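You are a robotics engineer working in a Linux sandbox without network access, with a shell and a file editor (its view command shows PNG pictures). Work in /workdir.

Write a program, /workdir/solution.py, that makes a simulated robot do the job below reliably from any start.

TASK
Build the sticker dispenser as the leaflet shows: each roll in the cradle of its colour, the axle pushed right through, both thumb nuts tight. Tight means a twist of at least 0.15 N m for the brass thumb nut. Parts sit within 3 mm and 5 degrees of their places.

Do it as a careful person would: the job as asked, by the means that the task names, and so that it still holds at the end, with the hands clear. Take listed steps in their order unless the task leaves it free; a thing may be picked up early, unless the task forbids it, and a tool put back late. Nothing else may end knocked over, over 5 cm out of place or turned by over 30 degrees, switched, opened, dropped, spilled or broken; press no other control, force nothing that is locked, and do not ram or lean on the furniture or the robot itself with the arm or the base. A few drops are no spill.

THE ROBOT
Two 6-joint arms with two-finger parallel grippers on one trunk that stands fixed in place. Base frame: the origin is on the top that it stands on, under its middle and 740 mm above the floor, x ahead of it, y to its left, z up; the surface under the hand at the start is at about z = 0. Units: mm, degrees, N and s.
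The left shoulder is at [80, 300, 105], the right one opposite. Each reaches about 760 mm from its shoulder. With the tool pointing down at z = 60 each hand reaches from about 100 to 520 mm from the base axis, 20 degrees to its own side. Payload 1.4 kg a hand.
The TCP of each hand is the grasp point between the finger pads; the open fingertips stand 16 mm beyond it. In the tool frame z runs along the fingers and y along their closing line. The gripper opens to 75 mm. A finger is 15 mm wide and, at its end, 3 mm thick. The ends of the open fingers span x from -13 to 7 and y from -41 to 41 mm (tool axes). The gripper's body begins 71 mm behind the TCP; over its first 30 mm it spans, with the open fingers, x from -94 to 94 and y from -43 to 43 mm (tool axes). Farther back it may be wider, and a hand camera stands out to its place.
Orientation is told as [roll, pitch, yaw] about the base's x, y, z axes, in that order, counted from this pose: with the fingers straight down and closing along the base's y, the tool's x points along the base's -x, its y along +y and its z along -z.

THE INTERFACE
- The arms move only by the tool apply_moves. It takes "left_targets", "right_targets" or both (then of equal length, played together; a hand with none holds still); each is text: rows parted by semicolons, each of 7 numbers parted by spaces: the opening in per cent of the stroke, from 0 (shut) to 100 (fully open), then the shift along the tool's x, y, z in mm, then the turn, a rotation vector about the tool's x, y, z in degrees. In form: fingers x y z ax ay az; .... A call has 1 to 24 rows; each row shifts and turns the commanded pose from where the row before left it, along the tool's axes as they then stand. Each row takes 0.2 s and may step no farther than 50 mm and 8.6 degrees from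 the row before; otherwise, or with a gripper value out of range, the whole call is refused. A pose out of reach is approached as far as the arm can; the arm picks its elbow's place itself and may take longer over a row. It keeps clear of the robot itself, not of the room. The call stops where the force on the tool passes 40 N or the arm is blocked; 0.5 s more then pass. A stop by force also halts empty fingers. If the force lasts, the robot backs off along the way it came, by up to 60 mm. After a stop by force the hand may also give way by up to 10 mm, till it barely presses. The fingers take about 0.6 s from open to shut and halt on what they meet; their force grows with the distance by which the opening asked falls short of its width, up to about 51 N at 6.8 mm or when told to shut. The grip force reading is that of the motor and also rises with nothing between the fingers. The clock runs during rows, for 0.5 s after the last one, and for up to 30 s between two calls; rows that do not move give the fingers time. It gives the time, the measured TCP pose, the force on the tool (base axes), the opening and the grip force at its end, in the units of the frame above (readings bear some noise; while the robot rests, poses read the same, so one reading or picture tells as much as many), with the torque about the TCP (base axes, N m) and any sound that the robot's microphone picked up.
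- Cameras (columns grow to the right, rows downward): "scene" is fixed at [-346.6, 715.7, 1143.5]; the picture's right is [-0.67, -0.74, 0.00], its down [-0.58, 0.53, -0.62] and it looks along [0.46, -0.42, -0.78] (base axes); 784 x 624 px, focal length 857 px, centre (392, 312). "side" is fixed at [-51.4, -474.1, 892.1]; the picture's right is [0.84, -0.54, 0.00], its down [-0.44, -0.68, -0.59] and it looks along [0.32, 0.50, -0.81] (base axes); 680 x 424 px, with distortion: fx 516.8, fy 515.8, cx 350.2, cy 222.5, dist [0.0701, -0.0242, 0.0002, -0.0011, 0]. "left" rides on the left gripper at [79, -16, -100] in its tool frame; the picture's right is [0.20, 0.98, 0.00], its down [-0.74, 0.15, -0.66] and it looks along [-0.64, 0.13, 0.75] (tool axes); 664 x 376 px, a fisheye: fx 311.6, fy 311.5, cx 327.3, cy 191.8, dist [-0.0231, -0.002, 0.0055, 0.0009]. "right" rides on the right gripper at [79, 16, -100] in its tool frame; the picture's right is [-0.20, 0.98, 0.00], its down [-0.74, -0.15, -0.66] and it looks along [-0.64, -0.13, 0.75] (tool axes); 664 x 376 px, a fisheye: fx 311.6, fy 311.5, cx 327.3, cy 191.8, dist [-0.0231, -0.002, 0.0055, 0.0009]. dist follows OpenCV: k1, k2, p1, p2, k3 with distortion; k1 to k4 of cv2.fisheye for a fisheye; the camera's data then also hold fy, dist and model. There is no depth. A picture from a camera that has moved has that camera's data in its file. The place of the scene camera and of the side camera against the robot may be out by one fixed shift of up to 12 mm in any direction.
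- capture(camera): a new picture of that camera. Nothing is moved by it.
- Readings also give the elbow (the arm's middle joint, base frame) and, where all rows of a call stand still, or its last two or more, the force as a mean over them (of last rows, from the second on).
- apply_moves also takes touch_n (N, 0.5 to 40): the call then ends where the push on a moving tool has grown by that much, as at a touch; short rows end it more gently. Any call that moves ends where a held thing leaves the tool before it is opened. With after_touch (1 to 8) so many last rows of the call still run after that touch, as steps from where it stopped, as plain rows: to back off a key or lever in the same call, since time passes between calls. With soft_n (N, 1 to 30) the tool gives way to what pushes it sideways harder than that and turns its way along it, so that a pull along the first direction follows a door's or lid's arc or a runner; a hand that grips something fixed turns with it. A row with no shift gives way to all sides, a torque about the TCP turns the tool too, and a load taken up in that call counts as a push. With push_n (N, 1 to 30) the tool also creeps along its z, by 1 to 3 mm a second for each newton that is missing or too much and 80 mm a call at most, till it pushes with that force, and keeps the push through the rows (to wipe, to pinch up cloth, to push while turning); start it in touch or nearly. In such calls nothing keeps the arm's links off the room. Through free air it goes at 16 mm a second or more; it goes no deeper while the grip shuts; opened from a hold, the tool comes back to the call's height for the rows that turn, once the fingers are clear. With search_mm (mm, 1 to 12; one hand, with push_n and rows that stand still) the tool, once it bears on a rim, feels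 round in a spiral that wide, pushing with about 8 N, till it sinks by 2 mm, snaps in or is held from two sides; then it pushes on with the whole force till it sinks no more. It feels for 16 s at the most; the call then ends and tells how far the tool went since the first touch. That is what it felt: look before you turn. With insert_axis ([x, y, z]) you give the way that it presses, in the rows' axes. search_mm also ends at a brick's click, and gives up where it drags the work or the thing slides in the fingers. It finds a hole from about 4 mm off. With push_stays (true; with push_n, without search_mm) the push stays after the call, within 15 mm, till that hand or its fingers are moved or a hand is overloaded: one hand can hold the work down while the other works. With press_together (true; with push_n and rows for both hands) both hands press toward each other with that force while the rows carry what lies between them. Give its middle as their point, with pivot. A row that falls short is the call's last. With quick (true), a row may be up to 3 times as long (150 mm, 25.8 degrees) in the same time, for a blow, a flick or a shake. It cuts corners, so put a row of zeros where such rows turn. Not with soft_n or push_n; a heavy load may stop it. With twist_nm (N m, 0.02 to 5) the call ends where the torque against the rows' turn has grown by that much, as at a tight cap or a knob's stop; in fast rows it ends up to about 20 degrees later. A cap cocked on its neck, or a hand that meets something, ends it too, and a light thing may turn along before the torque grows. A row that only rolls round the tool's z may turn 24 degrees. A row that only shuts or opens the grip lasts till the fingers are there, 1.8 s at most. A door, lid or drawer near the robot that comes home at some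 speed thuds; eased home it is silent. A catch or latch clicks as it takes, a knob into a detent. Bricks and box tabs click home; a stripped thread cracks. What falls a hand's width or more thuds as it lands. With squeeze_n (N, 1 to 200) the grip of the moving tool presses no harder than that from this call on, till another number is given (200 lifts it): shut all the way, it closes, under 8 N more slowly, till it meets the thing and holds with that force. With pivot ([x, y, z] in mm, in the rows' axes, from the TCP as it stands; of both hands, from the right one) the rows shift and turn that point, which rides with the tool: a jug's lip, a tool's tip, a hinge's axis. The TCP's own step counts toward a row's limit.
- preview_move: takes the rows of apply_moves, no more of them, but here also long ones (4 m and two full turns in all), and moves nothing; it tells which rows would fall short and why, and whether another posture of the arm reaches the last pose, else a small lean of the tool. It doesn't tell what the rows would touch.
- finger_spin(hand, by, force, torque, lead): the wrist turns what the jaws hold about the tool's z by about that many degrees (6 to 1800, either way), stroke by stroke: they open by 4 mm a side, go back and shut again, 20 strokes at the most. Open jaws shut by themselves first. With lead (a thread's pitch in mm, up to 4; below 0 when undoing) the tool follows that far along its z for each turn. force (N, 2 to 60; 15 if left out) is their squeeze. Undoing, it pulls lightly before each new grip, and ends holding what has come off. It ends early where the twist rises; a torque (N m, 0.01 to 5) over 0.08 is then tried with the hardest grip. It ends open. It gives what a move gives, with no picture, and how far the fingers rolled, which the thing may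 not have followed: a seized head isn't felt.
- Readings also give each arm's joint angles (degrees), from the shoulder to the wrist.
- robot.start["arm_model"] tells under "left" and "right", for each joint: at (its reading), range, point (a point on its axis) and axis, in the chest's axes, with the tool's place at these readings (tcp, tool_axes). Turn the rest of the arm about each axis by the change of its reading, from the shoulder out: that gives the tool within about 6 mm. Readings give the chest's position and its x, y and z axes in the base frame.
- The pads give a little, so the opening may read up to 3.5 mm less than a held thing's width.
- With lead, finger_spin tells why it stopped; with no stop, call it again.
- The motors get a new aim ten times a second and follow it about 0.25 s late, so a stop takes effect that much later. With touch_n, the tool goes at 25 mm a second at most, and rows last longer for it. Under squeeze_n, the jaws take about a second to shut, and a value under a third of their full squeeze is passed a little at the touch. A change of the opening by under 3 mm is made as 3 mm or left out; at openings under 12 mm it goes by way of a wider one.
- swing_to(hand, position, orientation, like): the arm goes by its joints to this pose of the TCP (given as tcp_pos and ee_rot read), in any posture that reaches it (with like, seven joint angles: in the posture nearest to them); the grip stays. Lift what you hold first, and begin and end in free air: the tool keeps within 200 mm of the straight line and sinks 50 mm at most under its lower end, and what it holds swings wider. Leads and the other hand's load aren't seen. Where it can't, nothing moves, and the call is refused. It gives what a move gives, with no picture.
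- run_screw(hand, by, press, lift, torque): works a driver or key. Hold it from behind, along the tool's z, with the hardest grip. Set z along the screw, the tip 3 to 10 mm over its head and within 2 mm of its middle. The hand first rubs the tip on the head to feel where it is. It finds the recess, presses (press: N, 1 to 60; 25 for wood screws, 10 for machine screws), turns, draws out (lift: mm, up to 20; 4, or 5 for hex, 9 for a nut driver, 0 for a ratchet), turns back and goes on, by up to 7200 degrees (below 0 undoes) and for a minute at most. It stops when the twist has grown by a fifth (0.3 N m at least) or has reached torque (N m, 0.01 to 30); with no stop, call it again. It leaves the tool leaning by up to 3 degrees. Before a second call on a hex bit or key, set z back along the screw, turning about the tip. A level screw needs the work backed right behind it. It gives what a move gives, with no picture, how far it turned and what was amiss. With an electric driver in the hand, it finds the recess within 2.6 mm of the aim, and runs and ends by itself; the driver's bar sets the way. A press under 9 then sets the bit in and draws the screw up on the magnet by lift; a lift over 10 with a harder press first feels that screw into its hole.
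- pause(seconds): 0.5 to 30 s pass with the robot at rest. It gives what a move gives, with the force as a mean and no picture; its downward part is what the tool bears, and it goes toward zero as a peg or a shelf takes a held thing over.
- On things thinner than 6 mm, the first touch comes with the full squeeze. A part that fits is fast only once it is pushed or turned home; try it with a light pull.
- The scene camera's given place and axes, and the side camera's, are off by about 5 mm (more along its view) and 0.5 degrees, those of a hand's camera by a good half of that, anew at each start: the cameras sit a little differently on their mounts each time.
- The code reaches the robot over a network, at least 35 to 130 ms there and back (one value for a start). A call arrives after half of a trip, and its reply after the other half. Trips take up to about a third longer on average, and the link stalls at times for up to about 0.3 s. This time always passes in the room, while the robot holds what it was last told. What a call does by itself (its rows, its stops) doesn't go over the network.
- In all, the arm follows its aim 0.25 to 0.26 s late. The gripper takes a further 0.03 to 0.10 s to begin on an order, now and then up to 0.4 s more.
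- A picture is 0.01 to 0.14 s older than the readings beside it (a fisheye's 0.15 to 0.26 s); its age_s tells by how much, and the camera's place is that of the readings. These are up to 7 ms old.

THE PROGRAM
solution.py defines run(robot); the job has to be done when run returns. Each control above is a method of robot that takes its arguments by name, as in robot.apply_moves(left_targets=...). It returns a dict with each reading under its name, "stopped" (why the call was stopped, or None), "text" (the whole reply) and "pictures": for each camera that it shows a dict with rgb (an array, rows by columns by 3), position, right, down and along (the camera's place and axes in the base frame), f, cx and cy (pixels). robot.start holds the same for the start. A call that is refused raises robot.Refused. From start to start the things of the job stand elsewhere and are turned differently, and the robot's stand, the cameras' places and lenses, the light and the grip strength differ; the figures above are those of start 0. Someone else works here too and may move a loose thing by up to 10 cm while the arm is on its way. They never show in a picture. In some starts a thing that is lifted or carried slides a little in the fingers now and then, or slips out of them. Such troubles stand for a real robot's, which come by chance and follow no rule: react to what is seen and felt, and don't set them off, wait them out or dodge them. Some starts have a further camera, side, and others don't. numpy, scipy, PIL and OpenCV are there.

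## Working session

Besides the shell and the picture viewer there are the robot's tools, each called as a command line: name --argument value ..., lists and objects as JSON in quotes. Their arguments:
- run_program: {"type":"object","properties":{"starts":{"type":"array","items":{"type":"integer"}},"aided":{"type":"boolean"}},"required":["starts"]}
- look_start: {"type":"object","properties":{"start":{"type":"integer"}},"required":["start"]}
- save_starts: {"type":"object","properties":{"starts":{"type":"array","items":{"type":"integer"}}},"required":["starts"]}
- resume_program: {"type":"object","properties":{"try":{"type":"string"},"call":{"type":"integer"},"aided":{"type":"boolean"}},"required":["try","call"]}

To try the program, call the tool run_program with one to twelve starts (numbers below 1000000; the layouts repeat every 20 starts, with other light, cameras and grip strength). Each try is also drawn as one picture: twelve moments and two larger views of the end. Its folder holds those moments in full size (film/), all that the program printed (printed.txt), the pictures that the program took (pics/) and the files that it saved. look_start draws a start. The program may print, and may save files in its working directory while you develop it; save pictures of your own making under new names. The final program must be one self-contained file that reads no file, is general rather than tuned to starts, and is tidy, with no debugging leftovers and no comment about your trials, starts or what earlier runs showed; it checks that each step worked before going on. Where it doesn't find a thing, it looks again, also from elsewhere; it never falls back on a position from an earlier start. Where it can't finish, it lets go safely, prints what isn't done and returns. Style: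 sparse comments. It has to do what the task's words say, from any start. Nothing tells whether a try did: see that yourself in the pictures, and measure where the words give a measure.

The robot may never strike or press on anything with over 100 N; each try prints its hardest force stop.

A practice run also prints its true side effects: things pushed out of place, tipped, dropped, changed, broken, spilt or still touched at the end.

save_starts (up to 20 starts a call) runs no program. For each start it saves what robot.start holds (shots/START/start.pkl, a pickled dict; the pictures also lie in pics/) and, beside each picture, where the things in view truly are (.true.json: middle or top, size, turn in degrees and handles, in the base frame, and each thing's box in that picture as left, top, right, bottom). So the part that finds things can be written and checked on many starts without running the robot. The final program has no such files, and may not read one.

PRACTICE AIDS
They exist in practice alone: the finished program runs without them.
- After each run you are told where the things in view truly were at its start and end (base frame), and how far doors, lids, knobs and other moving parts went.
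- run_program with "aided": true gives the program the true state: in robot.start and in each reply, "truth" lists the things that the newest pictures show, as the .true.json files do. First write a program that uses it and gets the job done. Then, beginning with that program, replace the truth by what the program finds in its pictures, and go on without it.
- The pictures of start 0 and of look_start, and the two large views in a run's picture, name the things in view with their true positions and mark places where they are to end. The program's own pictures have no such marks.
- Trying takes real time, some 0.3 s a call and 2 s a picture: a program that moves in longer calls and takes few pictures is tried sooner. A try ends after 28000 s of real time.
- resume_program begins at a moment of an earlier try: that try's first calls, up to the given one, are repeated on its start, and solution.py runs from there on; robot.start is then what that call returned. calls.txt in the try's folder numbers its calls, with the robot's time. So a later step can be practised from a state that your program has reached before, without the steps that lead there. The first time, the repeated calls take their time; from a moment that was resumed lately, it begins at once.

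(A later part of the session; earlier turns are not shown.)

```bash
cd /workdir && cat src/c_kin.py src/d_models.py src/e_belief.py
```

```text
# ---------------------------------------------------------------- the arms' kinematics

DOWN = np.diag([-1.0, 1.0, -1.0])
FOOT = {'left': np.array([60.0, 300.0, 105.0]), 'right': np.array([60.0, -300.0, 105.0])}
LINKS = np.array([(0, 0, 0), (20, 0, 0), (0, 0, 264), (-60, 0, 245), (0, 0, 74), (0, 0, 0)], float)
AXES = np.array([Z, Y, Y, Y, -X, -Z])
TIP = np.array([44.0, 0.0, 166.3])
LOWEST = np.array([-148, -88, 20, -88, -88, -118])
HIGHEST = np.array([148, 118, 175, 88, 88, 118])


def attitude(roll, pitch, yaw):
    return Rotation.from_euler('xyz', [roll, pitch, yaw], degrees=True).as_matrix() @ DOWN


def chain(side, q):
    """The frames of the six joints and of the tool."""
    frames, T = [], pose(FOOT[side])
    for link, R in zip(LINKS, turn(AXES * np.asarray(q)[:, None])):
        T = T @ pose(link, R)
        frames.append(T)
    return np.array(frames + [T @ pose(TIP)])


def joints(side, T):
    """Joint angles for one or many tool poses."""
    R = T[..., :3, :3]
    w = T[..., :3, 3] - R @ TIP - FOOT[side]
    swing = np.arctan2(w[..., 1], w[..., 0])
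    c, s = np.cos(swing)[..., None], np.sin(swing)[..., None]
    out, across, up = c * R[..., 0, :] + s * R[..., 1, :], c * R[..., 1, :] - s * R[..., 0, :], R[..., 2, :]
    pitch = np.arctan2(out[..., 2], -up[..., 2])
    r, h = np.hypot(w[..., 0], w[..., 1]) - LINKS[1, 0] - LINKS[4, 2] * np.sin(pitch), w[..., 2] + LINKS[4, 2] * np.cos(pitch)
    upper, fore, span = norm(LINKS[2]), norm(LINKS[3]), np.hypot(r, h)
    shoulder = np.arctan2(r, h) - np.arccos(np.clip((upper ** 2 + span ** 2 - fore ** 2) / (2 * upper * span), -1, 1))
    elbow = np.arctan2(r - upper * np.sin(shoulder), h - upper * np.cos(shoulder)) - shoulder - np.arctan2(*LINKS[3, ::2])
    hinge = -np.cos(pitch)[..., None] * out - np.sin(pitch)[..., None] * up
    return np.degrees(np.stack([swing, shoulder, elbow, np.pi - pitch - shoulder - elbow,
                                np.arcsin(np.clip(across[..., 2], -1, 1)), np.arctan2(hinge[..., 1], hinge[..., 0])], -1))


def spare(q):
    return np.minimum(q - LOWEST, HIGHEST - q).min(-1)


# ---------------------------------------------------------------- shapes
# Places are in the kit's frame: origin under the middle of the cradles, y along the axle, z up from the table.

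BOARD_TOP, SLOT_FLOOR, WEDGE_TOP, AXLE_LEVEL, SHOULDER_TOP, STUD_TOP = 12.0, 22.0, 37.0, 57.5, 37.8, 51.8
BOARD_X, BOARD_Y = (-139.5, 178.5), (-439.5, 439.5)
SLOTS = 33.0 * np.arange(-3, 4)
CRADLES = dict(zip(('orange', 'red', 'blue', 'green', 'yellow', 'purple'), 33.0 * (np.arange(6) - 2.5)))
STUDS = np.array([(-62.0, -114.0), (-62.0, 114.0)])
RACK = [np.array([60.0, 176.0 + 39 * k, 36.0]) for k in range(7)]
AXLE_REST, BAR_REST = (130.0, 0.0, 27.5), (-80.0, 295.0, 26.6)
CHOCKS = list(itertools.product((-15.0, 95.0), (-215.0, -300.0, -385.0)))


def mirrored(outline, middle=0.0):
    return [[(middle + s * x, z) for x, z in outline] for s in (1, -1)]


def build_kit():
    kit = Shape()
    kit.solid(box(BOARD_X, BOARD_Y, (BOARD_TOP - 0.3, BOARD_TOP)), PLAIN, 6, hides=False)
    kit.solid(box((-75.6, 49.5), (-129.6, 129.6), (BOARD_TOP, 21.6)), DARK, 2)
    kit.solid(box((-46, 46), (-113, 113), (19, 29.6)))
    for y in CRADLES.values():
        for outline in mirrored([(9.8, 29.85), (25.9, 30.1), (25.9, 36.9), (19.4, 36.8)]):
            kit.solid(prism(outline, (y - 11, y + 11)), VIVID, 2)
    for x, y in STUDS:
        kit.solid(lathe((x, y, 0), Z, [(21.6, 7), (SHOULDER_TOP, 7)], 24), PLAIN, 1.5, True)
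        kit.solid(lathe((x, y, 0), Z, [(SHOULDER_TOP - 1, 3), (49.6, 3), (STUD_TOP, 2)], 16), PLAIN, 1)
    for x, y in CHOCKS:
        for outline in mirrored([(10, 12), (25.5, 12), (25.5, 19.3), (19.4, 18.5)], x):
            kit.solid(prism(outline, (y - 10.8, y + 10.8)), VIVID, 3)
    for x in (35, 85):
        kit.solid(box((x - 4.8, x + 4.8), (162, 424), (BOARD_TOP, 22)), VIVID, 3)
    for y in (-60, 80):
        for outline in mirrored([(0, 12), (16, 12), (16, 29.2), (5.3, 29.2), (0, 22)], 130):
            kit.solid(prism(outline, (y - 4.85, y + 4.85)), VIVID, 2)
    for y in (220, 370):
        kit.solid(box((-99.6, -60.4), (y - 4.5, y + 4.5), (BOARD_TOP, 24.2)), VIVID, 2)
    return kit.done()


def build_surroundings():
    """The table and the board, both a little low so that fingers may skim them, the leaflet and the tray."""
    room = Shape().solid(box((-900, 900), (-1200, 1200), (-50, -3))).solid(box(BOARD_X, BOARD_Y, (-3, BOARD_TOP - 3)))
    room.solid(prism([(183, 0), (235, 290), (330, 290), (330, 0)], (-225, 225)))
    return room.solid(box((-185, 200), (-680, -463), (0, 62))).done()


def build_plate():
    outline = sum(mirrored([(38, -24), (40, -20.6), (40, -8.3), (16, 24)]), [])
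    plate = Shape().solid(prism(outline, (-1.5, 1.5)), PLAIN, 2, True)
    for s in (1, -1):
        plate.rim(ring((0, 1.5 * s, 11.5), Y, 4.9, 16), s * Y, PLAIN)
        for x, z, facing in ((16, 24, (0.45, 0, 0.9)), (40, -8.3, (0.95, 0, 0.3))):
            plate.rim(np.linspace((s * x, -0.7, z), (s * x, 0.7, z), 6), np.multiply(facing, (s, 1, 1)), PLAIN)
    return plate.done()


def build_roll():
    roll = Shape().solid(lathe((0, 0, 0), Y, [(-11, 27.5), (11, 27.5)], 48), PLAIN, 3, True)
    for s in (1, -1):
        roll.rim(ring((0, 11 * s, 0), Y, 12.5, 20), s * Y, PLAIN)
        roll.paint(lathe((0, 11 * s, 0), Y, [(0, 17), (0, 24)], 16), s * Y)
    return roll.paint(ring((0, 0, 0), Y, 27.5), ring((0, 0, 0), Y, 1)).done()


def build_axle():
    axle = Shape().solid(lathe((0, 0, 0), Y, [(-103, 3.85), (116.5, 3.85), (123, 1.6)], 16), PLAIN, 2)
    axle.solid(lathe((0, 0, 0), Y, [(-122.3, 9.8), (-101.6, 9.8)], 32), VIVID, 1.5)
    for y in (-118, -112, -106):
        axle.paint(ring((0, y, 0), Y, 9.8, 20), ring((0, 0, 0), Y, 1, 20))
    return axle.done()


def build_bar():
    bar = Shape().solid(box((-10, 10), (-126, 126), (-2.3, 2.3)), PLAIN, 2.5, True)
    for y, s in itertools.product((-114, 114), (1, -1)):
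        bar.rim(ring((0, y, 2.3 * s), Z, 3.55, 20), s * Z, PLAIN)
    return bar.done()


def build_nut():
    nut = Shape().solid(lathe((0, 0, 0), Z, [(-6, 11), (6, 11)], 40), PLAIN, 1.5, True)
    for s in (1, -1):
        nut.rim(ring((0, 0, 6 * s), Z, 3, 12), s * Z, PLAIN)
        nut.paint(lathe((0, 0, 6 * s), Z, [(0, 6), (0, 9)], 12), s * Z)
    return nut.paint(ring((0, 0, 0), Z, 11, 24), ring((0, 0, 0), Z, 1, 24)).done()


def build_finger(way, near):
    """A finger whose pad lies in y = 0; the one on the camera's side has a thicker root."""
    tip = [(6.2, 0, 15.3), (-4.6, 0, 15.3), (6.2, 2.9, 15.3), (-4.6, 2, 15.3), (-18.5, 0.3, 1.4)]
    middle = [(6, 0.6, -10.4), (-27.5, 0.6, -10.4), (6, 7.5, -10.4), (-27.5, 5, -10.4)]
    root = [(8.9, 3.8, -56), (-69, 3.8, -56), (8.9, 26.2, -62) if near else (8.9, 21.6, -53.4), (-69, 15, -56)]
    finger = Shape().solid(np.array(tip + middle) * [1, way, 1], DARK, 1).solid(np.array(middle + root) * [1, way, 1], DARK, 1.5)
    return finger.solid(box((-60, 10), (2 * way, 24 * way), (-75, -60 if near else -55))).done()


KIT, ROOM = build_kit(), build_surroundings()
PALM = Shape().solid(box((-94, 10), (-46, 46), (-101, -68))).solid(lathe((-44, 0, 0), Z, [(-190, 36), (-101, 36)], 10)).done()
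CAMERA_BODY = Shape().solid(prism([(0, -101), (0, -125), (80, -135), (104, -108), (88, -86), (55, -90)], (-40, 40))).done()
PLATE, ROLL, AXLE, BAR, NUT = build_plate(), build_roll(), build_axle(), build_bar(), build_nut()


# ---------------------------------------------------------------- where the hands truly are

class Belief:
    """A Kalman filter that turns joint readings into true tool poses in the kit's frame.

    Its state is the kit's shift and turn and, for each arm, joint offsets, sag under load,
    the seat of the foot, the seat of the tool and the play left in each joint.
    """
    OFFSET, SAG, SEAT, TOOL, PLAY = slice(0, 6), slice(6, 10), slice(10, 16), slice(16, 22), slice(22, 28)
    SPREAD = np.array([1.5, 1.5, 2, 2.5, 2.5, 2.5, 0.1, 0.2, 0.4, 0.4, 5, 5, 3, 0.6, 0.6, 0.3,
                       1.2, 1.2, 1.5, 0.25, 0.25, 0.1, 0.17, 0.07, 0.07, 0.1, 0.14, 0.1])
    PICTURE_NOISE = np.diag(np.array([0.2, 0.2, 0.3, 0.06, 0.06, 0.06]) ** 2)

    def __init__(self):
        self.kit = pose((305, 55, 0))
        self.index = {'left': 3 + np.arange(28), 'right': 31 + np.arange(28)}
        self.x = np.zeros(59)
        self.P = np.diag(np.r_[25, 25, 3, self.SPREAD, self.SPREAD] ** 2)

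    @staticmethod
    def loads(q):
        """Rough gravity torques on the four middle joints (N m)."""
        a = np.radians(q)
        upper, fore, hand = a[..., 1], a[..., 1] + a[..., 2] - 0.24, a[..., 1:4].sum(-1)
        x, y = 0.5 * np.cos(a[..., 5]), -0.5 * np.sin(a[..., 5])
        y, z = y * np.cos(a[..., 4]) + 0.55 * np.sin(a[..., 4]), 1 + 0.55 * np.cos(a[..., 4]) - y * np.sin(a[..., 4])
        wrist = x * np.cos(hand) + z * np.sin(hand)
        elbow = wrist + 4.7 * (np.sin(fore) - 1)
        return np.stack([elbow + 7.8 * np.sin(upper), elbow, wrist, y * np.cos(hand)], -1)

    def base(self, x=None):
        """The robot's base frame, seen from the kit."""
        x = self.x if x is None else x
        return inv(self.kit @ pose((x[0], x[1], 0), turn(Z * x[2])))

    def _errors(self, side, q, x):
        own = x[self.index[side]]
        bend = np.zeros(np.shape(q)) + own[self.OFFSET] + own[self.PLAY]
        bend[..., 1:5] += own[self.SAG] * self.loads(q)
        return self.base(x) @ pose(FOOT[side]) @ nudge(own[self.SEAT]) @ pose(-FOOT[side]), bend, nudge(own[self.TOOL])

    def frames(self, side, q, x=None):
        stand, bend, tool = self._errors(side, q, self.x if x is None else x)
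        frames = stand @ chain(side, q + bend)
        frames[-1] = frames[-1] @ tool
        return frames

    def readings(self, side, T):
        """The joint readings at which the tool truly stands at T, and the degrees to spare."""
        stand, _, tool = self._errors(side, np.zeros(6), self.x)
        true = joints(side, inv(stand) @ T @ inv(tool))
        q = true - self._errors(side, true, self.x)[1]
        return q, spare(q)

    def drift(self, side, travel):
        play = self.index[side][self.PLAY]
        kept = np.exp(-travel / np.array([0.5, 4, 4, 4, 3, 3]))
        self.x[play] *= kept
        self.P[play] *= kept[:, None]
        self.P[:, play] *= kept
        self.P[play, play] += self.SPREAD[self.PLAY] ** 2 * (1 - kept ** 2)

    def doubt(self, side, q):
        """How the tool's pose, in its own axes, hangs on the state, and its covariance."""
        back = inv(self.frames(side, q)[-1])
        C = np.zeros((6, len(self.x)))
        for k in (0, 1, 2, *self.index[side]):
            x = self.x.copy()
            x[k] += 0.01
            C[:, k] = gap(np.eye(4), back @ self.frames(side, q, x)[-1]) / 0.01
        return C, C @ self.P @ C.T + self.PICTURE_NOISE

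    def learn(self, side, q, T, spread):
        C, before = self.doubt(side, q)
        gain = self.P @ C.T @ np.linalg.inv(before)
        start = self.x
        for _ in range(2):
            error = gap(np.eye(4), inv(self.frames(side, q)[-1]) @ T)
            self.x = start + gain @ (error + C @ (self.x - start))
        self.P = self.P - gain @ (before - spread) @ gain.T
```

```bash
cd /workdir && cat src/f_arm.py src/g_parts.py src/h_find.py
```

```text
# ---------------------------------------------------------------- one arm

class Trouble(Exception):
    """A step did not work; the caller may look again and retry."""


class Dropped(Trouble):
    pass


class Arm:
    STROKE = 75.5
    SHAKE = np.array([1, 1, -1, 1, -1, 1])

    def __init__(self, robot, side, belief):
        self.robot, self.side, self.belief = robot, side, belief
        s = 1 if side == 'left' else -1
        axes = np.array([(0.2029 * s, 0.9792, 0), (-0.7385, 0.153 * s, -0.6566), (-0.643, 0.1333 * s, 0.7542)]).T
        self.mount = pose((78.6, -16.3 * s, -100), Rotation.from_matrix(axes).as_matrix())
        self.fingers = [(build_finger(way, way != s), way) for way in (1, -1)]
        self.finger_skins = [(finger.skin(3.5, 10, 16), way) for finger, way in self.fingers]
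        self.palm_skin = np.vstack([PALM.skin(16), CAMERA_BODY.skin(14)])
        self.lag = np.array([0.22, 0.6, 0.55, 0.38, 0.3, 0.38])
        self.droop = np.zeros(6)
        self.heading = np.zeros(6)
        self.q = None
        self.note(robot.start)
        self.lens = {**robot.start['pictures'][side], 'rgb': np.zeros_like(robot.start['pictures'][side]['rgb'])}
        self.command, self.adrift, self.opening = self.reading, True, self.width
        self.part = self.hold = None
        self.reserved = []
        self.balance = np.ones(3)

    def note(self, reply):
        self.reply = reply
        self.reading = pose(reply[self.side + '_tcp_pos'], attitude(*reply[self.side + '_ee_rot']))
        self.width = reply[self.side + '_width']
        q = joints(self.side, self.reading)
        if self.q is not None:
            self.belief.drift(self.side, abs(q - self.q))
        self.q = q

    @property
    def T(self):
        return self.belief.frames(self.side, self.q)[-1]

    def aim(self, T):
        return self.belief.readings(self.side, T)[0]

    def solids(self, T, width):
        return [(finger, T @ pose((0, way * width / 2, 0))) for finger, way in self.fingers] + [(PALM, T)]

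    def skin(self, width, load=False):
        """Points on the hand and on what it holds, and the extra berth that each needs."""
        hand = np.vstack([skin + (0, way * width / 2, 0) for skin, way in self.finger_skins] + [self.palm_skin])
        held = act(self.hold, self.part.skin) if load and self.part else np.zeros((0, 3))
        return np.vstack([hand, held]), np.r_[np.clip(-(hand[:, 2] + 25) / 12, 0, 5), np.zeros(len(held))]

    def _send(self, poses, **options):
        for first in range(0, len(poses), 24):
            rows = []
            for T in poses[first:first + 24]:
                step = gap(np.eye(4), inv(self.command) @ T).round(4)
                self.command = self.command @ nudge(step)
                rows.append(' '.join(f'{v:.4f}' for v in (min(100, 100 * self.opening / self.STROKE), *step)))
            try:
                self.note(self.robot.apply_moves(**{self.side + '_targets': ';'.join(rows)}, **options))
                halt = self.reply['stopped'] or ('out of reach' if 'out of reach' in self.reply['text'] else None)
            except self.robot.Refused as refusal:
                halt = str(refusal)
            if halt:
                self.command, self.adrift, self.heading = self.reading, True, np.zeros(6)
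            if self.part and not self.holding():
                raise Dropped(f'the {self.part.name} slipped out')
            if halt:
                raise Trouble(f'the {self.side} arm halted: {halt}')

    def holding(self):
        return self.width > self.part.grip_width - max(1.2, min(6, self.part.grip_width / 3))

    def _drive(self, qs, **options):
        poses, last = [], self.command
        for q in qs:
            T = chain(self.side, q - self.droop)[-1]
            step = gap(last, T)
            n = int(max(norm(step[:3]) / 49, norm(step[3:]) / 8.5)) + 1
            poses += [moved(last, step * (k + 1) / n) for k in range(n)]
            last = T
        self._send(poses, **options)

    def follow(self, qs, rest=0):
        """Goes through the joint readings, leading each joint by what its friction holds back."""
        led, last = [], self.q
        for q in qs:
            self.heading = np.clip(self.heading + (q - last) / 0.35, -1, 1)
            led.append(q + self.lag * self.heading)
            last = q
        far = abs(qs[-1] - qs[max(0, len(qs) - 4)]) > 2
        self._drive(led + led[-1:] * rest)
        short = np.clip((qs[-1] - self.q) * self.heading, -0.5, 0.5)
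        self.lag = np.clip(self.lag + 0.15 * short * far, 0.1, 1.1)

    def line(self, T, pace=6.0, rest=0):
        """A straight move at so many millimetres a row."""
        start = self.T
        step = gap(start, T)
        shares = eased(max(norm(step[:3]) / pace, norm(step[3:]) / 4))
        self.follow([self.aim(moved(start, step * share)) for share in shares], rest)

    def shake(self, T, size=1.0, rows=12):
        """Swings the command about T less and less, which leaves each joint in the middle of its friction."""
        q = self.aim(T)
        sizes = np.r_[np.linspace(2.3 * size, 0.4, rows - 1) * (-1.0) ** np.arange(rows - 1), 0]
        self._drive([q + s * self.SHAKE * (self.lag + 0.05) for s in sizes])
        self.belief.drift(self.side, np.array([0.5, 0, 0, 0, 0, 0]))
        self.heading = np.zeros(6)
        return q - self.q

    def miss(self, T, within, points):
        """How far the tool's points are from where they are at T, in units of the tolerance."""
        return max((abs(act(T, points) - act(self.T, points)) / within).max(), norm(gap(self.T, T)[3:]) / 1.2)

    def settle(self, T, within, points=(0, 0, 0), tries=3):
        """Brings the tool to T in free air."""
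        if self.miss(T, np.maximum(within, 3), points) > 1:
            self.line(T)
        for _ in range(tries):
            if self.miss(T, within, points) > 1:
                self.droop = np.clip(self.droop - 0.5 * self.shake(T), -1.5, 1.5)

    def sync(self):
        """After a halt the commanded pose is unknown; a swing to where the tool stands sets it."""
        if self.adrift:
            rot = Rotation.from_matrix(self.reading[:3, :3] @ DOWN).as_euler('xyz', degrees=True)
            command = self.reading
            try:
                self.note(self.robot.swing_to(hand=self.side, position=command[:3, 3].tolist(), orientation=rot.tolist(),
                                              like=self.reply[self.side + '_joint angles']))
            except self.robot.Refused:
                return
            self.command, self.adrift = command, False

    def spin(self, degrees, **options):
        self.note(self.robot.finger_spin(hand=self.side, by=degrees, **options))
        self.command, self.adrift, self.opening, self.heading = self.reading, True, self.width, np.zeros(6)

    def set_opening(self, width, **options):
        self.opening = min(width, self.STROKE)
        self._send([self.command] * 2, **options)


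def eased(rows):
    """Shares of the way after each row, for a move that speeds up and slows down."""
    n = int(np.ceil(rows + 1.2))
    speeds = np.minimum(np.minimum(np.arange(n) + 0.8, n - np.arange(n) - 0.4), 2)
    return np.cumsum(speeds) / speeds.sum()


# ---------------------------------------------------------------- the parts and the ways to hold them

class Grip:
    """A tool pose in a part's frame, with the point `at` between the pads, `depth` short of the fingertips."""

    def __init__(self, R, at, depth, width, wide, loose, cost=0.0):
        self.T = pose(np.asarray(at) - R @ (0, 0, 15.3 - depth), R)
        self.depth, self.width, self.wide, self.loose, self.cost = depth, width, wide, loose, cost


def spins(axis, step, flip=None):
    turns = turn(np.outer(np.arange(0, 360, step), axis))
    return poses_of((0, 0, 0), turns if flip is None else np.vstack([turns, turns @ turn(180 * flip)]))


def across(lean, yaw=90):
    """Fingers closing along x, leaning along y."""
    return turn(X * lean) @ attitude(0, 0, yaw)


def lying(tilt, height, step, last=180):
    """Ways to rest on a level top: tilted about x, turned about the vertical, the middle so high above it."""
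    return [(turn(Z * yaw) @ turn(X * tilt), height) for yaw in range(0, last, step)]


class Part:
    """T is the pose where the part rests, or None while it is unknown or in a hand."""
    axis, colour, squeeze, askew, mark = None, None, 200, (), np.zeros(3)

    def __init__(self, name, near, goal=None, colour=None):
        self.name, self.near, self.goal, self.colour = name, np.asarray(near, float), goal, colour or self.colour
        self.shape = copy.copy(self.shape)
        self.T = self.grip_width = None

    def nearest_twin(self, T, like):
        """Of the poses that look the same as T, the one that is turned most like another."""
        twins = T @ self.twins
        T = twins[np.einsum('kij,ij->k', twins[:, :3, :3], like[:3, :3]).argmax()]
        if self.axis is not None:
            T = T @ pose(R=turn(self.axis * (turn_of(T[:3, :3].T @ like[:3, :3]) @ self.axis)))
        return T

    def off(self, T, goal):
        step = gap(goal, self.nearest_twin(T, goal))
        return norm(step[:3]), norm(step[3:])

    def home(self, mm=2.4, degrees=4.0):
        return self.T is not None and self.goal is not None and all(np.less(self.off(self.T, self.goal), (mm, degrees)))


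class Plate(Part):
    shape, skin, twins, size = PLATE, PLATE.skin(6), spins(Z, 180), 3
    rests = lying(90, 1.5, 10, 360) + lying(0, 24, 10)
    grips = [Grip(attitude(0, lean, 0), (0, 0, 13), depth, 3, 22, 16, (11 - depth) / 3)
             for lean in range(-50, 51, 10) for depth in (11, 5)]


class Roll(Part):
    shape, skin, twins, size, axis, squeeze = ROLL, ROLL.skin(7), spins(Y, 15, Z), 22, Y, 25
    rests = lying(0, 27.5, 15) + lying(90, 11, 180)
    askew = lying(20, 29, 20, 360) + lying(45, 27, 30, 360) + lying(70, 20, 60, 360)
    grips = [Grip(across(lean), (0, 0, 0), depth, 55, 73, 64, (15 - depth) / 5) for lean in range(-50, 51, 10) for depth in (15, 11, 7)]
    grips += [Grip(DOWN, (0, 0, 20), 12, 22, 38, 29, 4.0)]


class Axle(Part):
    shape, skin, twins, size, axis, colour = AXLE, AXLE.skin(7), spins(Y, 10), 8, Y, 'red'
    rests, mark = lying(-1.5, 7, 4, 360), -112 * Y
    grips = [Grip(across(lean, yaw), (0, y, 0), depth, 7.7, 26, 22, abs(y + 20) / 40 + (13 - depth) / 5)
             for lean in range(-40, 41, 10) for yaw in (90, -90) for y in (0, -20, -38) for depth in (13, 6)]
    grips += [Grip(across(lean, yaw), (0, -113, 0), 9, 19.6, 36, 32, 6.0) for lean in range(-40, 41, 10) for yaw in (90, -90)]


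class Bar(Part):
    shape, skin, twins, size = BAR, BAR.skin(7), spins(Z, 180, Y), 5
    rests = lying(0, 2.3, 4)
    grips = [Grip(across(lean), (0, y, 0), depth, 20, 38, 28, abs(y) / 40 + (12 - depth) / 5)
             for lean in range(-40, 41, 10) for y in (0, -30, 30) for depth in (12, 2)]


class Nut(Part):
    shape, skin, twins, size, axis, colour, squeeze = NUT, NUT.skin(4), spins(Z, 15, X), 12, Z, 'brass', 25
    rests = lying(0, 6, 180) + lying(90, 11, 20)
    askew = lying(20, 9, 45, 360) + lying(45, 12, 30, 360) + lying(70, 12, 30, 360)
    grips = [Grip(attitude(0, lean, 0), (0, 0, 0), 4.5 - abs(lean) / 15, 22, 40, 34) for lean in range(-50, 51, 10)]


# ---------------------------------------------------------------- finding a part in pictures

AREA_X, AREA_Y, SURE, LIKELY = (-330, 290), (-475, 520), 0.48, 0.33


def floors(place, within):
    """The levels that a thing near this place may rest on."""
    inside = min(place[0] - BOARD_X[0], BOARD_X[1] - place[0], BOARD_Y[1] - abs(place[1]))
    return [BOARD_TOP] * int(inside > -within) + [0.0] * int(inside < within)


def colour_leads(part, views, level, count):
    """Places at this level where the views agree on the part's colour, the best first."""
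    xs, ys = np.arange(*AREA_X, 3.0), np.arange(*AREA_Y, 3.0)
    grid = np.stack(np.meshgrid(xs, ys, [level], indexing='ij'), -1)[:, :, 0]
    total, seen = 0, 0
    for view in views:
        if level not in view.open:
            coarse = view.shows(grid[::3, ::3].reshape(-1, 3)).reshape(grid[::3, ::3].shape[:2])
            pixels = view.pixels(grid)
            view.open[level] = pixels, np.kron(coarse, np.ones((3, 3)))[:len(xs), :len(ys)] * view.inside(pixels)
        pixels, shown = view.open[level]
        total += np.sqrt(cv2.GaussianBlur(view.colours(pixels, view.tint(part.colour)) * shown, (0, 0), part.size / 6))
        seen += np.sqrt(cv2.GaussianBlur(shown, (0, 0), part.size / 6))
    glow, leads = total / (seen + 0.5), []
    while len(leads) < count and glow.max() > 0.25:
        leads.append(grid[np.unravel_index(glow.argmax(), glow.shape)])
        glow[norm(grid - leads[-1]) < 1.6 * part.size + 10] = 0
    return leads


def rating(part, views, fit):
    """How well a fit bears out that the part is there, from 0 to 1."""
    edges = fit.share * fit.count / (fit.count + 8)
    if part.colour is None:
        return edges
    return edges * min(1, coloured(views, part.shape, fit.T[None], part.colour)[0] / 0.55)


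def match(part, views, place, span, rests, heights=(0,)):
    """The best rated pose of the part near a place, and its rating."""
    step = 3.0 if span < 20 else 4.0
    offsets = np.arange(-span, span + 1, step)
    shifts = np.vstack([(0, 0, 0), box(offsets, offsets, heights)])
    views = [view for view in views if view.inside(view.pixels(place), -20)]
    guesses = []
    for level, (R, height) in itertools.product(floors(place, span + 10), rests):
        poses = poses_of((*(place - R @ part.mark)[:2], level + height) + shifts, R)
        merit = search(views, part.shape, poses, 2, 70)
        if part.colour:
            merit *= 0.2 + coloured(views, part.shape, poses, part.colour)
        guesses.append((merit.max(), poses[merit.argmax()]))
    best = (0.0, None)
    for _, T in sorted(guesses, key=lambda guess: -guess[0])[:4] if views else ():
        fit = align(views, part.shape, T, (4, 4, 2, 5, 5, 8), pose(T[:3, 3]), (5, 4, 3, 2, 2))
        best = max(best, (rating(part, views, fit), fit.T), key=lambda found: found[0])
    return best


def detect(part, views, obstacles, about):
    """Looks for the part by its colour, or tile by tile about a place; gives the rating and the pose."""
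    if part.colour:
        leads = [(lead, part.size / 2 + 6) for lead in colour_leads(part, views, 6 + 1.2 * part.size, 7)]
    else:
        leads = [(about + shift, 28) for shift in sorted(box((-60, 0, 60), (-60, 0, 60), [0]), key=norm)]
    best = (0.0, None)
    for askew in (False, True):
        for place, span in leads:
            if best[0] < 1.3 * SURE and (part.askew or not askew):
                rests, heights = (part.askew, (0, 6, 12)) if askew else (part.rests, (0,))
                merit, T = match(part, views, place, span, rests, heights)
                if T is not None and merit > best[0] + 0.05 * askew and obstacles.clearance(act(T, part.skin)) > -2.5:
                    best = merit, T
    return best
```

```bash
cd /workdir && cat src/i_scene.py src/j_plan.py
```

```text
# ---------------------------------------------------------------- the scene: what stands where, and getting about in it

PARKED = {'left': np.array([20.0, -20, 95, 80, 0, 0]), 'right': np.array([-20.0, -20, 95, 80, 0, 0])}
FOOT_PLATES = Shape().solid(box((22, 100), (200, 400), (0, 10))).solid(box((22, 100), (-400, -200), (0, 10))).done()
BOARD_COLOUR = np.array([1.08, 1.02, 0.90])
LEANS = np.array([attitude(r, p, 0) @ turn(Z * y) for r in range(-45, 46, 15) for p in range(-45, 46, 15) for y in range(0, 360, 30)])
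AIMS = [(unit(np.array([-0.42, side, 0.9])), far, cost + 1.5 * abs(side))
        for side in (0, 0.6, -0.6) for far, cost in ((1, 0), (1.25, 0.6), (1.55, 1.5))]
FAR, CRUISE = 30.0, 78.0


def back(T, by):
    return T @ pose((0, 0, -by))


def up(T, by):
    return shifted(T, Z * by)


def off_segment(points, a, b):
    along = np.clip((points - a) @ (b - a) / ((b - a) @ (b - a)), 0, 1)
    return norm(points - a - along[:, None] * (b - a))


def limbs(frames):
    shoulder, elbow, wrist, hand = frames[1:5, :3, 3]
    return [(frames[0, :3, 3] * (1, 1, 0), frames[0, :3, 3], 40), (shoulder, elbow, 36), (elbow, wrist, 38), (wrist, hand, 36)]


class Obstacles:
    def __init__(self, solids, rods=()):
        self.planes, corners, self.rods = [], [], rods
        for shape, T in solids:
            for (planes, _, _), faces in zip(shape.solids, shape.faces):
                self.planes.append(planes @ inv(T))
                corners.append(act(T, faces.reshape(-1, 3)))
        self.low, self.high = np.array([c.min(0) for c in corners]) - FAR, np.array([c.max(0) for c in corners]) + FAR

    def clearance(self, points, berth=0.0):
        room = np.full(len(points), FAR + 40)
        for k in np.flatnonzero(((self.low < points.max(0)) & (self.high > points.min(0))).all(1)):
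            near = np.flatnonzero(((points > self.low[k]) & (points < self.high[k])).all(1))
            room[near] = np.minimum(room[near], (points[near] @ self.planes[k][:, :3].T + self.planes[k][:, 3]).max(1))
        for a, b, radius in self.rods:
            room = np.minimum(room, off_segment(points, a, b) - radius)
        return min(FAR, (room - berth).min())


class Scene:
    def __init__(self, robot):
        self.robot, self.belief = robot, Belief()
        self.arms = [Arm(robot, side, self.belief) for side in ('left', 'right')]
        self.parts = []

    def other(self, arm):
        return self.arms[arm is self.arms[0]]

    def obstacles(self, arm=None, without=None):
        """All that stands about, with the arm's partner if an arm is named."""
        base = self.belief.base()
        solids = [(KIT, np.eye(4)), (ROOM, np.eye(4)), (FOOT_PLATES, base)]
        solids += [(p.shape, p.T) for p in self.parts if p.T is not None and p is not without]
        rods = [(act(base, (0, 0, 0)), act(base, (0, 0, 900)), 50)]
        partner = self.other(arm)
        for q in [partner.q, *partner.reserved] if arm else ():
            frames = self.belief.frames(partner.side, q)
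            solids += partner.solids(frames[-1], partner.width) + [(CAMERA_BODY, frames[-1])]
            solids += [(partner.part.shape, frames[-1] @ partner.hold)] if partner.part else []
            rods += limbs(frames)
        return Obstacles(solids, rods)

    def clearance(self, arm, q, obstacles, width, load=False):
        frames = self.belief.frames(arm.side, q)
        points, berth = arm.skin(width, load)
        points = act(frames[-1], points)
        own = min(off_segment(points, a, b).min() - radius for a, b, radius in limbs(frames)[:2])
        links = np.vstack([np.linspace(a, b, 6) for a, b, _ in limbs(frames)[2:]])
        return min(own, obstacles.clearance(points, berth), *(off_segment(links, a, b).min() - r - 38 for a, b, r in obstacles.rods))

    # ------------------------------------------------------------ travel

    def _raised(self, arm, q, level, pull):
        T = chain(arm.side, q)[-1]
        inward = unit((FOOT[arm.side] - T[:3, 3]) * (1, 1, 0))
        T = shifted(T, Z * max(0, level - T[2, 3]) + inward * pull)
        return np.clip(joints(arm.side, T), LOWEST + 2, HIGHEST - 2)

    @staticmethod
    def _rows(arm, a, b):
        tools = [chain(arm.side, q)[-1] for q in np.linspace(a, b, 5)]
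        steps = np.array([gap(A, B) for A, B in zip(tools, tools[1:])])
        return 4 * max(norm(steps[:, :3]).max() / 38, norm(steps[:, 3:]).max() / 7.6)

    def _slack(self, arm, probes, obstacles, want):
        """By how much a way keeps clearer than it must; near its ends it may come as close as they do."""
        width = arm.width if arm.part else max(arm.width, arm.opening)
        rooms = np.array([self.clearance(arm, q, obstacles, width, True) for q in probes])
        tools = np.array([self.belief.frames(arm.side, q)[-1] for q in probes])
        lows = placed(tools, arm.skin(width, True)[0][::3])[..., 2].min(1)
        needs, floor = want, CRUISE
        for end in (0, -1):
            way = tools[:, :3, 3] - tools[end, :3, 3]
            needs = np.minimum(needs, rooms[end] + 0.15 * norm(way) - 2)
            floor = np.minimum(floor, lows[end] + 0.7 * norm(way[:, :2]) - 25)
        return min((rooms - needs).min(), (lows - floor).min() / 10)

    def travel(self, arm, q, want=14.0):
        """Goes to the joint readings by the lowest way that keeps clear of everything."""
        arm.sync()
        obstacles, ways = self.obstacles(arm), []
        for level, pull in [(0, 0), (110, 0), (135, 0), (160, 0), (200, 0), (160, 50), (240, 0), (220, 70), (160, -50), (220, -80), (280, 100)]:
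            stops = [arm.q, self._raised(arm, arm.q, level, pull), self._raised(arm, q, level, pull), q]
            legs = [(a, b, self._rows(arm, a, b)) for a, b in zip(stops, stops[1:]) if abs(a - b).max() > 0.05]
            if not legs:
                return
            probes = np.vstack([np.linspace(a, b, int(rows * 2.5) + 2) for a, b, rows in legs])
            ways.append((self._slack(arm, probes, obstacles, want), legs))
            if ways[-1][0] > 0:
                break
        slack, legs = max(ways, key=lambda way: way[0])
        if slack < 4 - want:
            raise Trouble(f'no free way for the {arm.side} arm')
        arm.follow([a + (b - a) * share for a, b, rows in legs for share in eased(rows)], rest=2)

    def park(self, arm):
        if abs(arm.q - PARKED[arm.side]).max() > 5:
            self.travel(arm, PARKED[arm.side])

    # ------------------------------------------------------------ looking

    def blockers(self, arm=None, T=None, width=None):
        """What hides things, with the arm's hand at T."""
        found = [(KIT, np.eye(4), -0.3), (ROOM, np.eye(4), 0.0)]
        found += [(p.shape, p.T, 0.7) for p in self.parts if p.T is not None]
        for hand in self.arms:
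            own = hand is arm
            at = T if own else hand.T
            found += [(shape, S, 1.2 if own else 3.0) for shape, S in hand.solids(at, width if own and width else hand.width)]
            found += [] if own else [(CAMERA_BODY, at, 5.0)]
            found += [(hand.part.shape, at @ hand.hold, 1.0)] if hand.part else []
        return found

    def place_view(self, view, arm, T):
        view.T, view.tool, view.blockers = T @ arm.mount, T, self.blockers(arm, T)

    def snap(self, arm):
        view = View(self.robot.capture(camera=arm.side)['pictures'][arm.side])
        self.place_view(view, arm, arm.T)
        view.balance = arm.balance
        return view

    def look(self, arm):
        view = self.snap(arm)
        self.localise(view, arm)
        return view

    def localise(self, view, arm, guess=None):
        """Corrects the hand's pose by the kit's fixed edges in its picture."""
        doubt = self.belief.doubt(arm.side, arm.q)[1]
        shift, tilt = np.sqrt([np.linalg.eigvalsh(part)[-1] for part in (doubt[:3, :3], doubt[3:, 3:])])
        guess, fits = np.eye(4) if guess is None else guess, []
        for span in (min(8, 2.5 * (tilt + shift / 4)), 4.0):
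            start = guess
            if span > 1.6:
                poses = around(guess, view.T, (0, 0, min(2 * shift, 8), span, span, 2 * tilt), (1, 1, 8, 0.5, 0.5, 1.5))
                start = poses[search([view], KIT, poses, 2, 200).argmax()]
            fit = align([view], KIT, np.eye(4), doubt * (1 + 3 * len(fits)), view.tool, (5, 4, 3, 2, 2), start)
            fits.append(fit)
            if fit.share > 0.5:
                break
        fit = max(fits, key=lambda f: f.share)
        view.located = fit.share > 0.45 and fit.count > 30
        if view.located:
            self.belief.learn(arm.side, arm.q, inv(fit.T) @ view.tool, fit.spread)
            self.place_view(view, arm, inv(fit.T) @ view.tool)
            arm.balance = self.white_balance(view)
        return fit

    @staticmethod
    def white_balance(view):
        points = box(np.arange(-130, 171, 15), np.arange(-430, 431, 15), [BOARD_TOP + 0.5])
        colours = view.colours(view.pixels(points[view.shows(points)]))
        if len(colours) > 30:
            board = np.median(colours / (colours.mean(1, keepdims=True) + 1e-3), axis=0)
            view.balance, view.tints = np.clip(BOARD_COLOUR / board, 0.75, 1.3), {}
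        return view.balance

    def calibrate_camera(self, arm, views):
        """Finds how the camera sits on the hand from the outlines of the fingers."""
        fingers = Shape()
        for finger, way in arm.fingers:
            for faces, look in zip(finger.faces, (DARK, DARK, None)):
                fingers.solid(np.unique(faces.reshape(-1, 3), axis=0) + (0, way * arm.width / 2, 0), look, 1.2)
        views = [copy.copy(view) for view in views]
        for view in views:
            view.T, view.blockers = arm.mount, [(PALM, pose((4, 0, 5)), 0.0)]
        fit = align(views, fingers.done(), np.eye(4), (2, 2, 4, 0.2, 0.2, 0.2), arm.mount, (10, 8, 6, 4, 3, 2, 2))
        if fit.share > 0.4:
            arm.mount = inv(fit.T) @ arm.mount
        return fit

    def viewpoint(self, arm, points, distance, seen=(), skip=None, along=None):
        """Joint readings from which the arm's camera shows the points, and its line of sight.

        The line is unlike those already seen along, and as near as may be to the axis `along`.
        """
        points = np.asarray(points, float).reshape(-1, 3)
        turns = np.vstack([LEANS] * len(AIMS))
        sights = np.vstack([LEANS @ aim for aim, _, _ in AIMS])
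        ranges, costs = (np.repeat([aim[k] for aim in AIMS], len(LEANS)) for k in (1, 2))
        stand = poses_of(points.mean(0) - sights * distance * ranges[:, None] - turns @ arm.mount[:3, 3], turns)
        qs, spares = self.belief.readings(arm.side, stand)
        costs = costs + 2 * (1 + sights[:, 2]) + 2 * (1 + turns[:, 2, 2]) + abs(qs - arm.q).max(1) / 100
        for direction in seen:
            costs += 3 * np.clip(1 - norm(sights - direction) / 0.6, 0, 1)
        if along is not None:
            costs += 7 * np.maximum(0.7 - abs(sights @ along), 0)
        costs[spares < 3] = np.inf
        obstacles, probe, best = self.obstacles(arm), View(arm.lens), (np.inf, None, None)
        for k in np.argsort(costs)[:900]:
            if costs[k] >= best[0]:
                break
            if stand[k, 2, 3] > CRUISE + 20 and self.clearance(arm, qs[k], obstacles, arm.opening, True) > 20:
                probe.T, probe.blockers = stand[k] @ arm.mount, self.blockers(arm, stand[k], arm.opening)
                best = min(best, (costs[k] + 8 * (1 - probe.shows(points, skip).mean()), qs[k], sights[k]), key=lambda b: b[0])
        if best[1] is None:
            raise Trouble(f'no place to look from for the {arm.side} arm')
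        return best[1:]

    def inspect(self, arm, points, distance, seen=None, **wishes):
        arm.opening = arm.STROKE
        q, sight = self.viewpoint(arm, points, distance, seen or (), **wishes)
        if seen is not None:
            seen.append(sight)
        self.travel(arm, q)
        return self.look(arm)

    # ------------------------------------------------------------ finding the kit

    @staticmethod
    def spot_cradles(view):
        """The kit's pose as the view shows it, by the row of coloured cradles, or None."""
        xs, ys, step, best = np.arange(-240, 241, 2.0), np.arange(-420, 421, 2.0), 2, (0, None)
        for yaw in range(-24, 25, 4):
            R = turn(Z * yaw)
            pixels = view.pixels(np.stack(np.meshgrid(xs, ys, [34.0], indexing='ij'), -1)[:, :, 0] @ R.T)
            total = 0
            for colour, y in CRADLES.items():
                tint = view.colours(pixels, view.tint(colour)) * view.inside(pixels)
                tint = cv2.blur(cv2.dilate(tint, np.ones((3, 3))), (11, 9))
                total += np.minimum(*(np.roll(tint, (-x // step, -round(y / step)), (0, 1)) for x in (18, -18)))
            i, j = np.unravel_index(total.argmax(), total.shape)
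            best = max(best, (total[i, j], pose(R @ (xs[i], ys[j], 0), R)), key=lambda b: b[0])
        return best[1] if best[0] > 2.6 else None

    def orient(self, arm, first):
        """Calibrates the arm's camera and finds the kit with it."""
        arm.opening, seen = arm.STROKE, []
        views = [View(self.robot.start['pictures'][arm.side])] if arm.width > 74 else []
        for y in (0, 0, 110, -110, 0):
            spots = box((-30, 30), (y - 100, y, y + 100), [WEDGE_TOP + 5])
            q, sight = self.viewpoint(arm, spots, 300 if first else 250, seen)
            seen.append(sight)
            self.travel(arm, q)
            view = self.snap(arm)
            views.append(view)
            self.calibrate_camera(arm, views)
            self.place_view(view, arm, arm.T)
            kit = self.spot_cradles(view)
            if kit is not None and first:
                self.belief.kit = self.belief.kit @ kit
                self.place_view(view, arm, arm.T)
                kit = np.eye(4)
            if kit is not None:
                self.localise(view, arm, kit)
                if view.located:
                    return view
        raise Trouble(f'the {arm.side} camera does not find the base')


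# ---------------------------------------------------------------- choosing hand and grip

class Reach:
    """How well an arm can take or leave a part at one place, for each of the part's grips."""

    def __init__(self, scene, arm, part, T, taking, obstacles, passing=lambda tools: [up(tools, 25)], upright=False):
        self.scene, self.arm, self.grips, self.taking, self.obstacles = scene, arm, part.grips, taking, obstacles
        self.places = T @ part.twins
        tools = self.places[:, None] @ np.array([grip.T for grip in self.grips])
        self.qs, spares = scene.belief.readings(arm.side, np.array([tools, back(tools, 42), *passing(tools)]))
        spares = spares.min(0)
        lean = np.degrees(np.arccos(np.clip(-tools[..., 2, 2], -1, 1)))
        self.costs = (lean / 30) ** 2 + (np.maximum(0, 11 - spares) / 7) ** 2 + 0.2 * (self.qs[0, ..., 5] / 118) ** 2
        self.costs[(spares < 1.5) | (lean > (3 if upright else 80))] = np.inf
        self.known = {}

    def best(self, g):
        """The cost of grip g, with the part's pose that goes with it."""
        if g not in self.known:
            grip, best = self.grips[g], (np.inf, None)
            for k in np.argsort(self.costs[:, g])[:16]:
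                if self.costs[k, g] >= best[0]:
                    break
                room = FAR
                for q in [self.qs[0, k, g], self.qs[:2, k, g].mean(0), *self.qs[1:, k, g]]:
                    if room > 0:
                        room = min(room, self.scene.clearance(self.arm, q, self.obstacles, grip.wide if self.taking else grip.loose))
                if room > 0:
                    best = min(best, (self.costs[k, g] + (max(0, 5 - room) / 3) ** 2, self.places[k]), key=lambda b: b[0])
            self.known[g] = best
        return self.known[g]


class Move:
    def __init__(self, cost=np.inf, arm=None, grip=None, start=None, end=None):
        self.cost, self.arm, self.grip, self.start, self.end, self.final = cost, arm, grip, start, end, True


def least_costs(take, leave):
    return take.costs.min(0) + leave.costs.min(0) + [grip.cost for grip in take.grips]


def link(take, leave, below=np.inf):
    """The cheapest move by one grip from one place to the other."""
    best, least = Move(), least_costs(take, leave)
    for g in np.argsort(least):
        if least[g] >= min(best.cost, below):
            break
        if take.best(g)[0] < np.inf:
            cost = take.best(g)[0] + leave.best(g)[0] + take.grips[g].cost
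            if cost < best.cost:
                best = Move(cost, take.arm, take.grips[g], take.best(g)[1], leave.best(g)[1])
    return best


def plan(scene, part, goal, stations, detour=3.0, **ending):
    """The first move toward the goal, directly or by way of a station where the part is gripped anew."""
    obstacles = scene.obstacles(without=part)
    takes = [Reach(scene, arm, part, part.T, True, obstacles) for arm in scene.arms]
    ends = [Reach(scene, arm, part, goal, False, obstacles, **ending) for arm in scene.arms]
    move = min((link(take, end) for take, end in zip(takes, ends)), key=lambda m: m.cost)
    cost, relays = move.cost, []
    for station in stations if cost > detour + 0.5 else ():
        leaves = [Reach(scene, arm, part, station, False, obstacles) for arm in scene.arms]
        for (take, leave), (again, end) in itertools.product(zip(takes, leaves), zip(leaves, ends)):
            again = copy.copy(again)
            again.taking, again.known = True, {}
            relays.append((least_costs(take, leave).min() + least_costs(again, end).min() + detour, take, leave, again, end))
    for least, take, leave, again, end in sorted(relays, key=lambda r: r[0])[:40]:
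        if least < cost - 0.2:
            first = link(take, leave, cost - detour)
            both = first.cost + detour + (link(again, end, cost - detour - first.cost).cost if first.arm else 0)
            if both < cost:
                move, cost, first.final = first, both, False
    if move.arm is None:
        raise Trouble(f'no hand can bring the {part.name} to its place')
    return move
```

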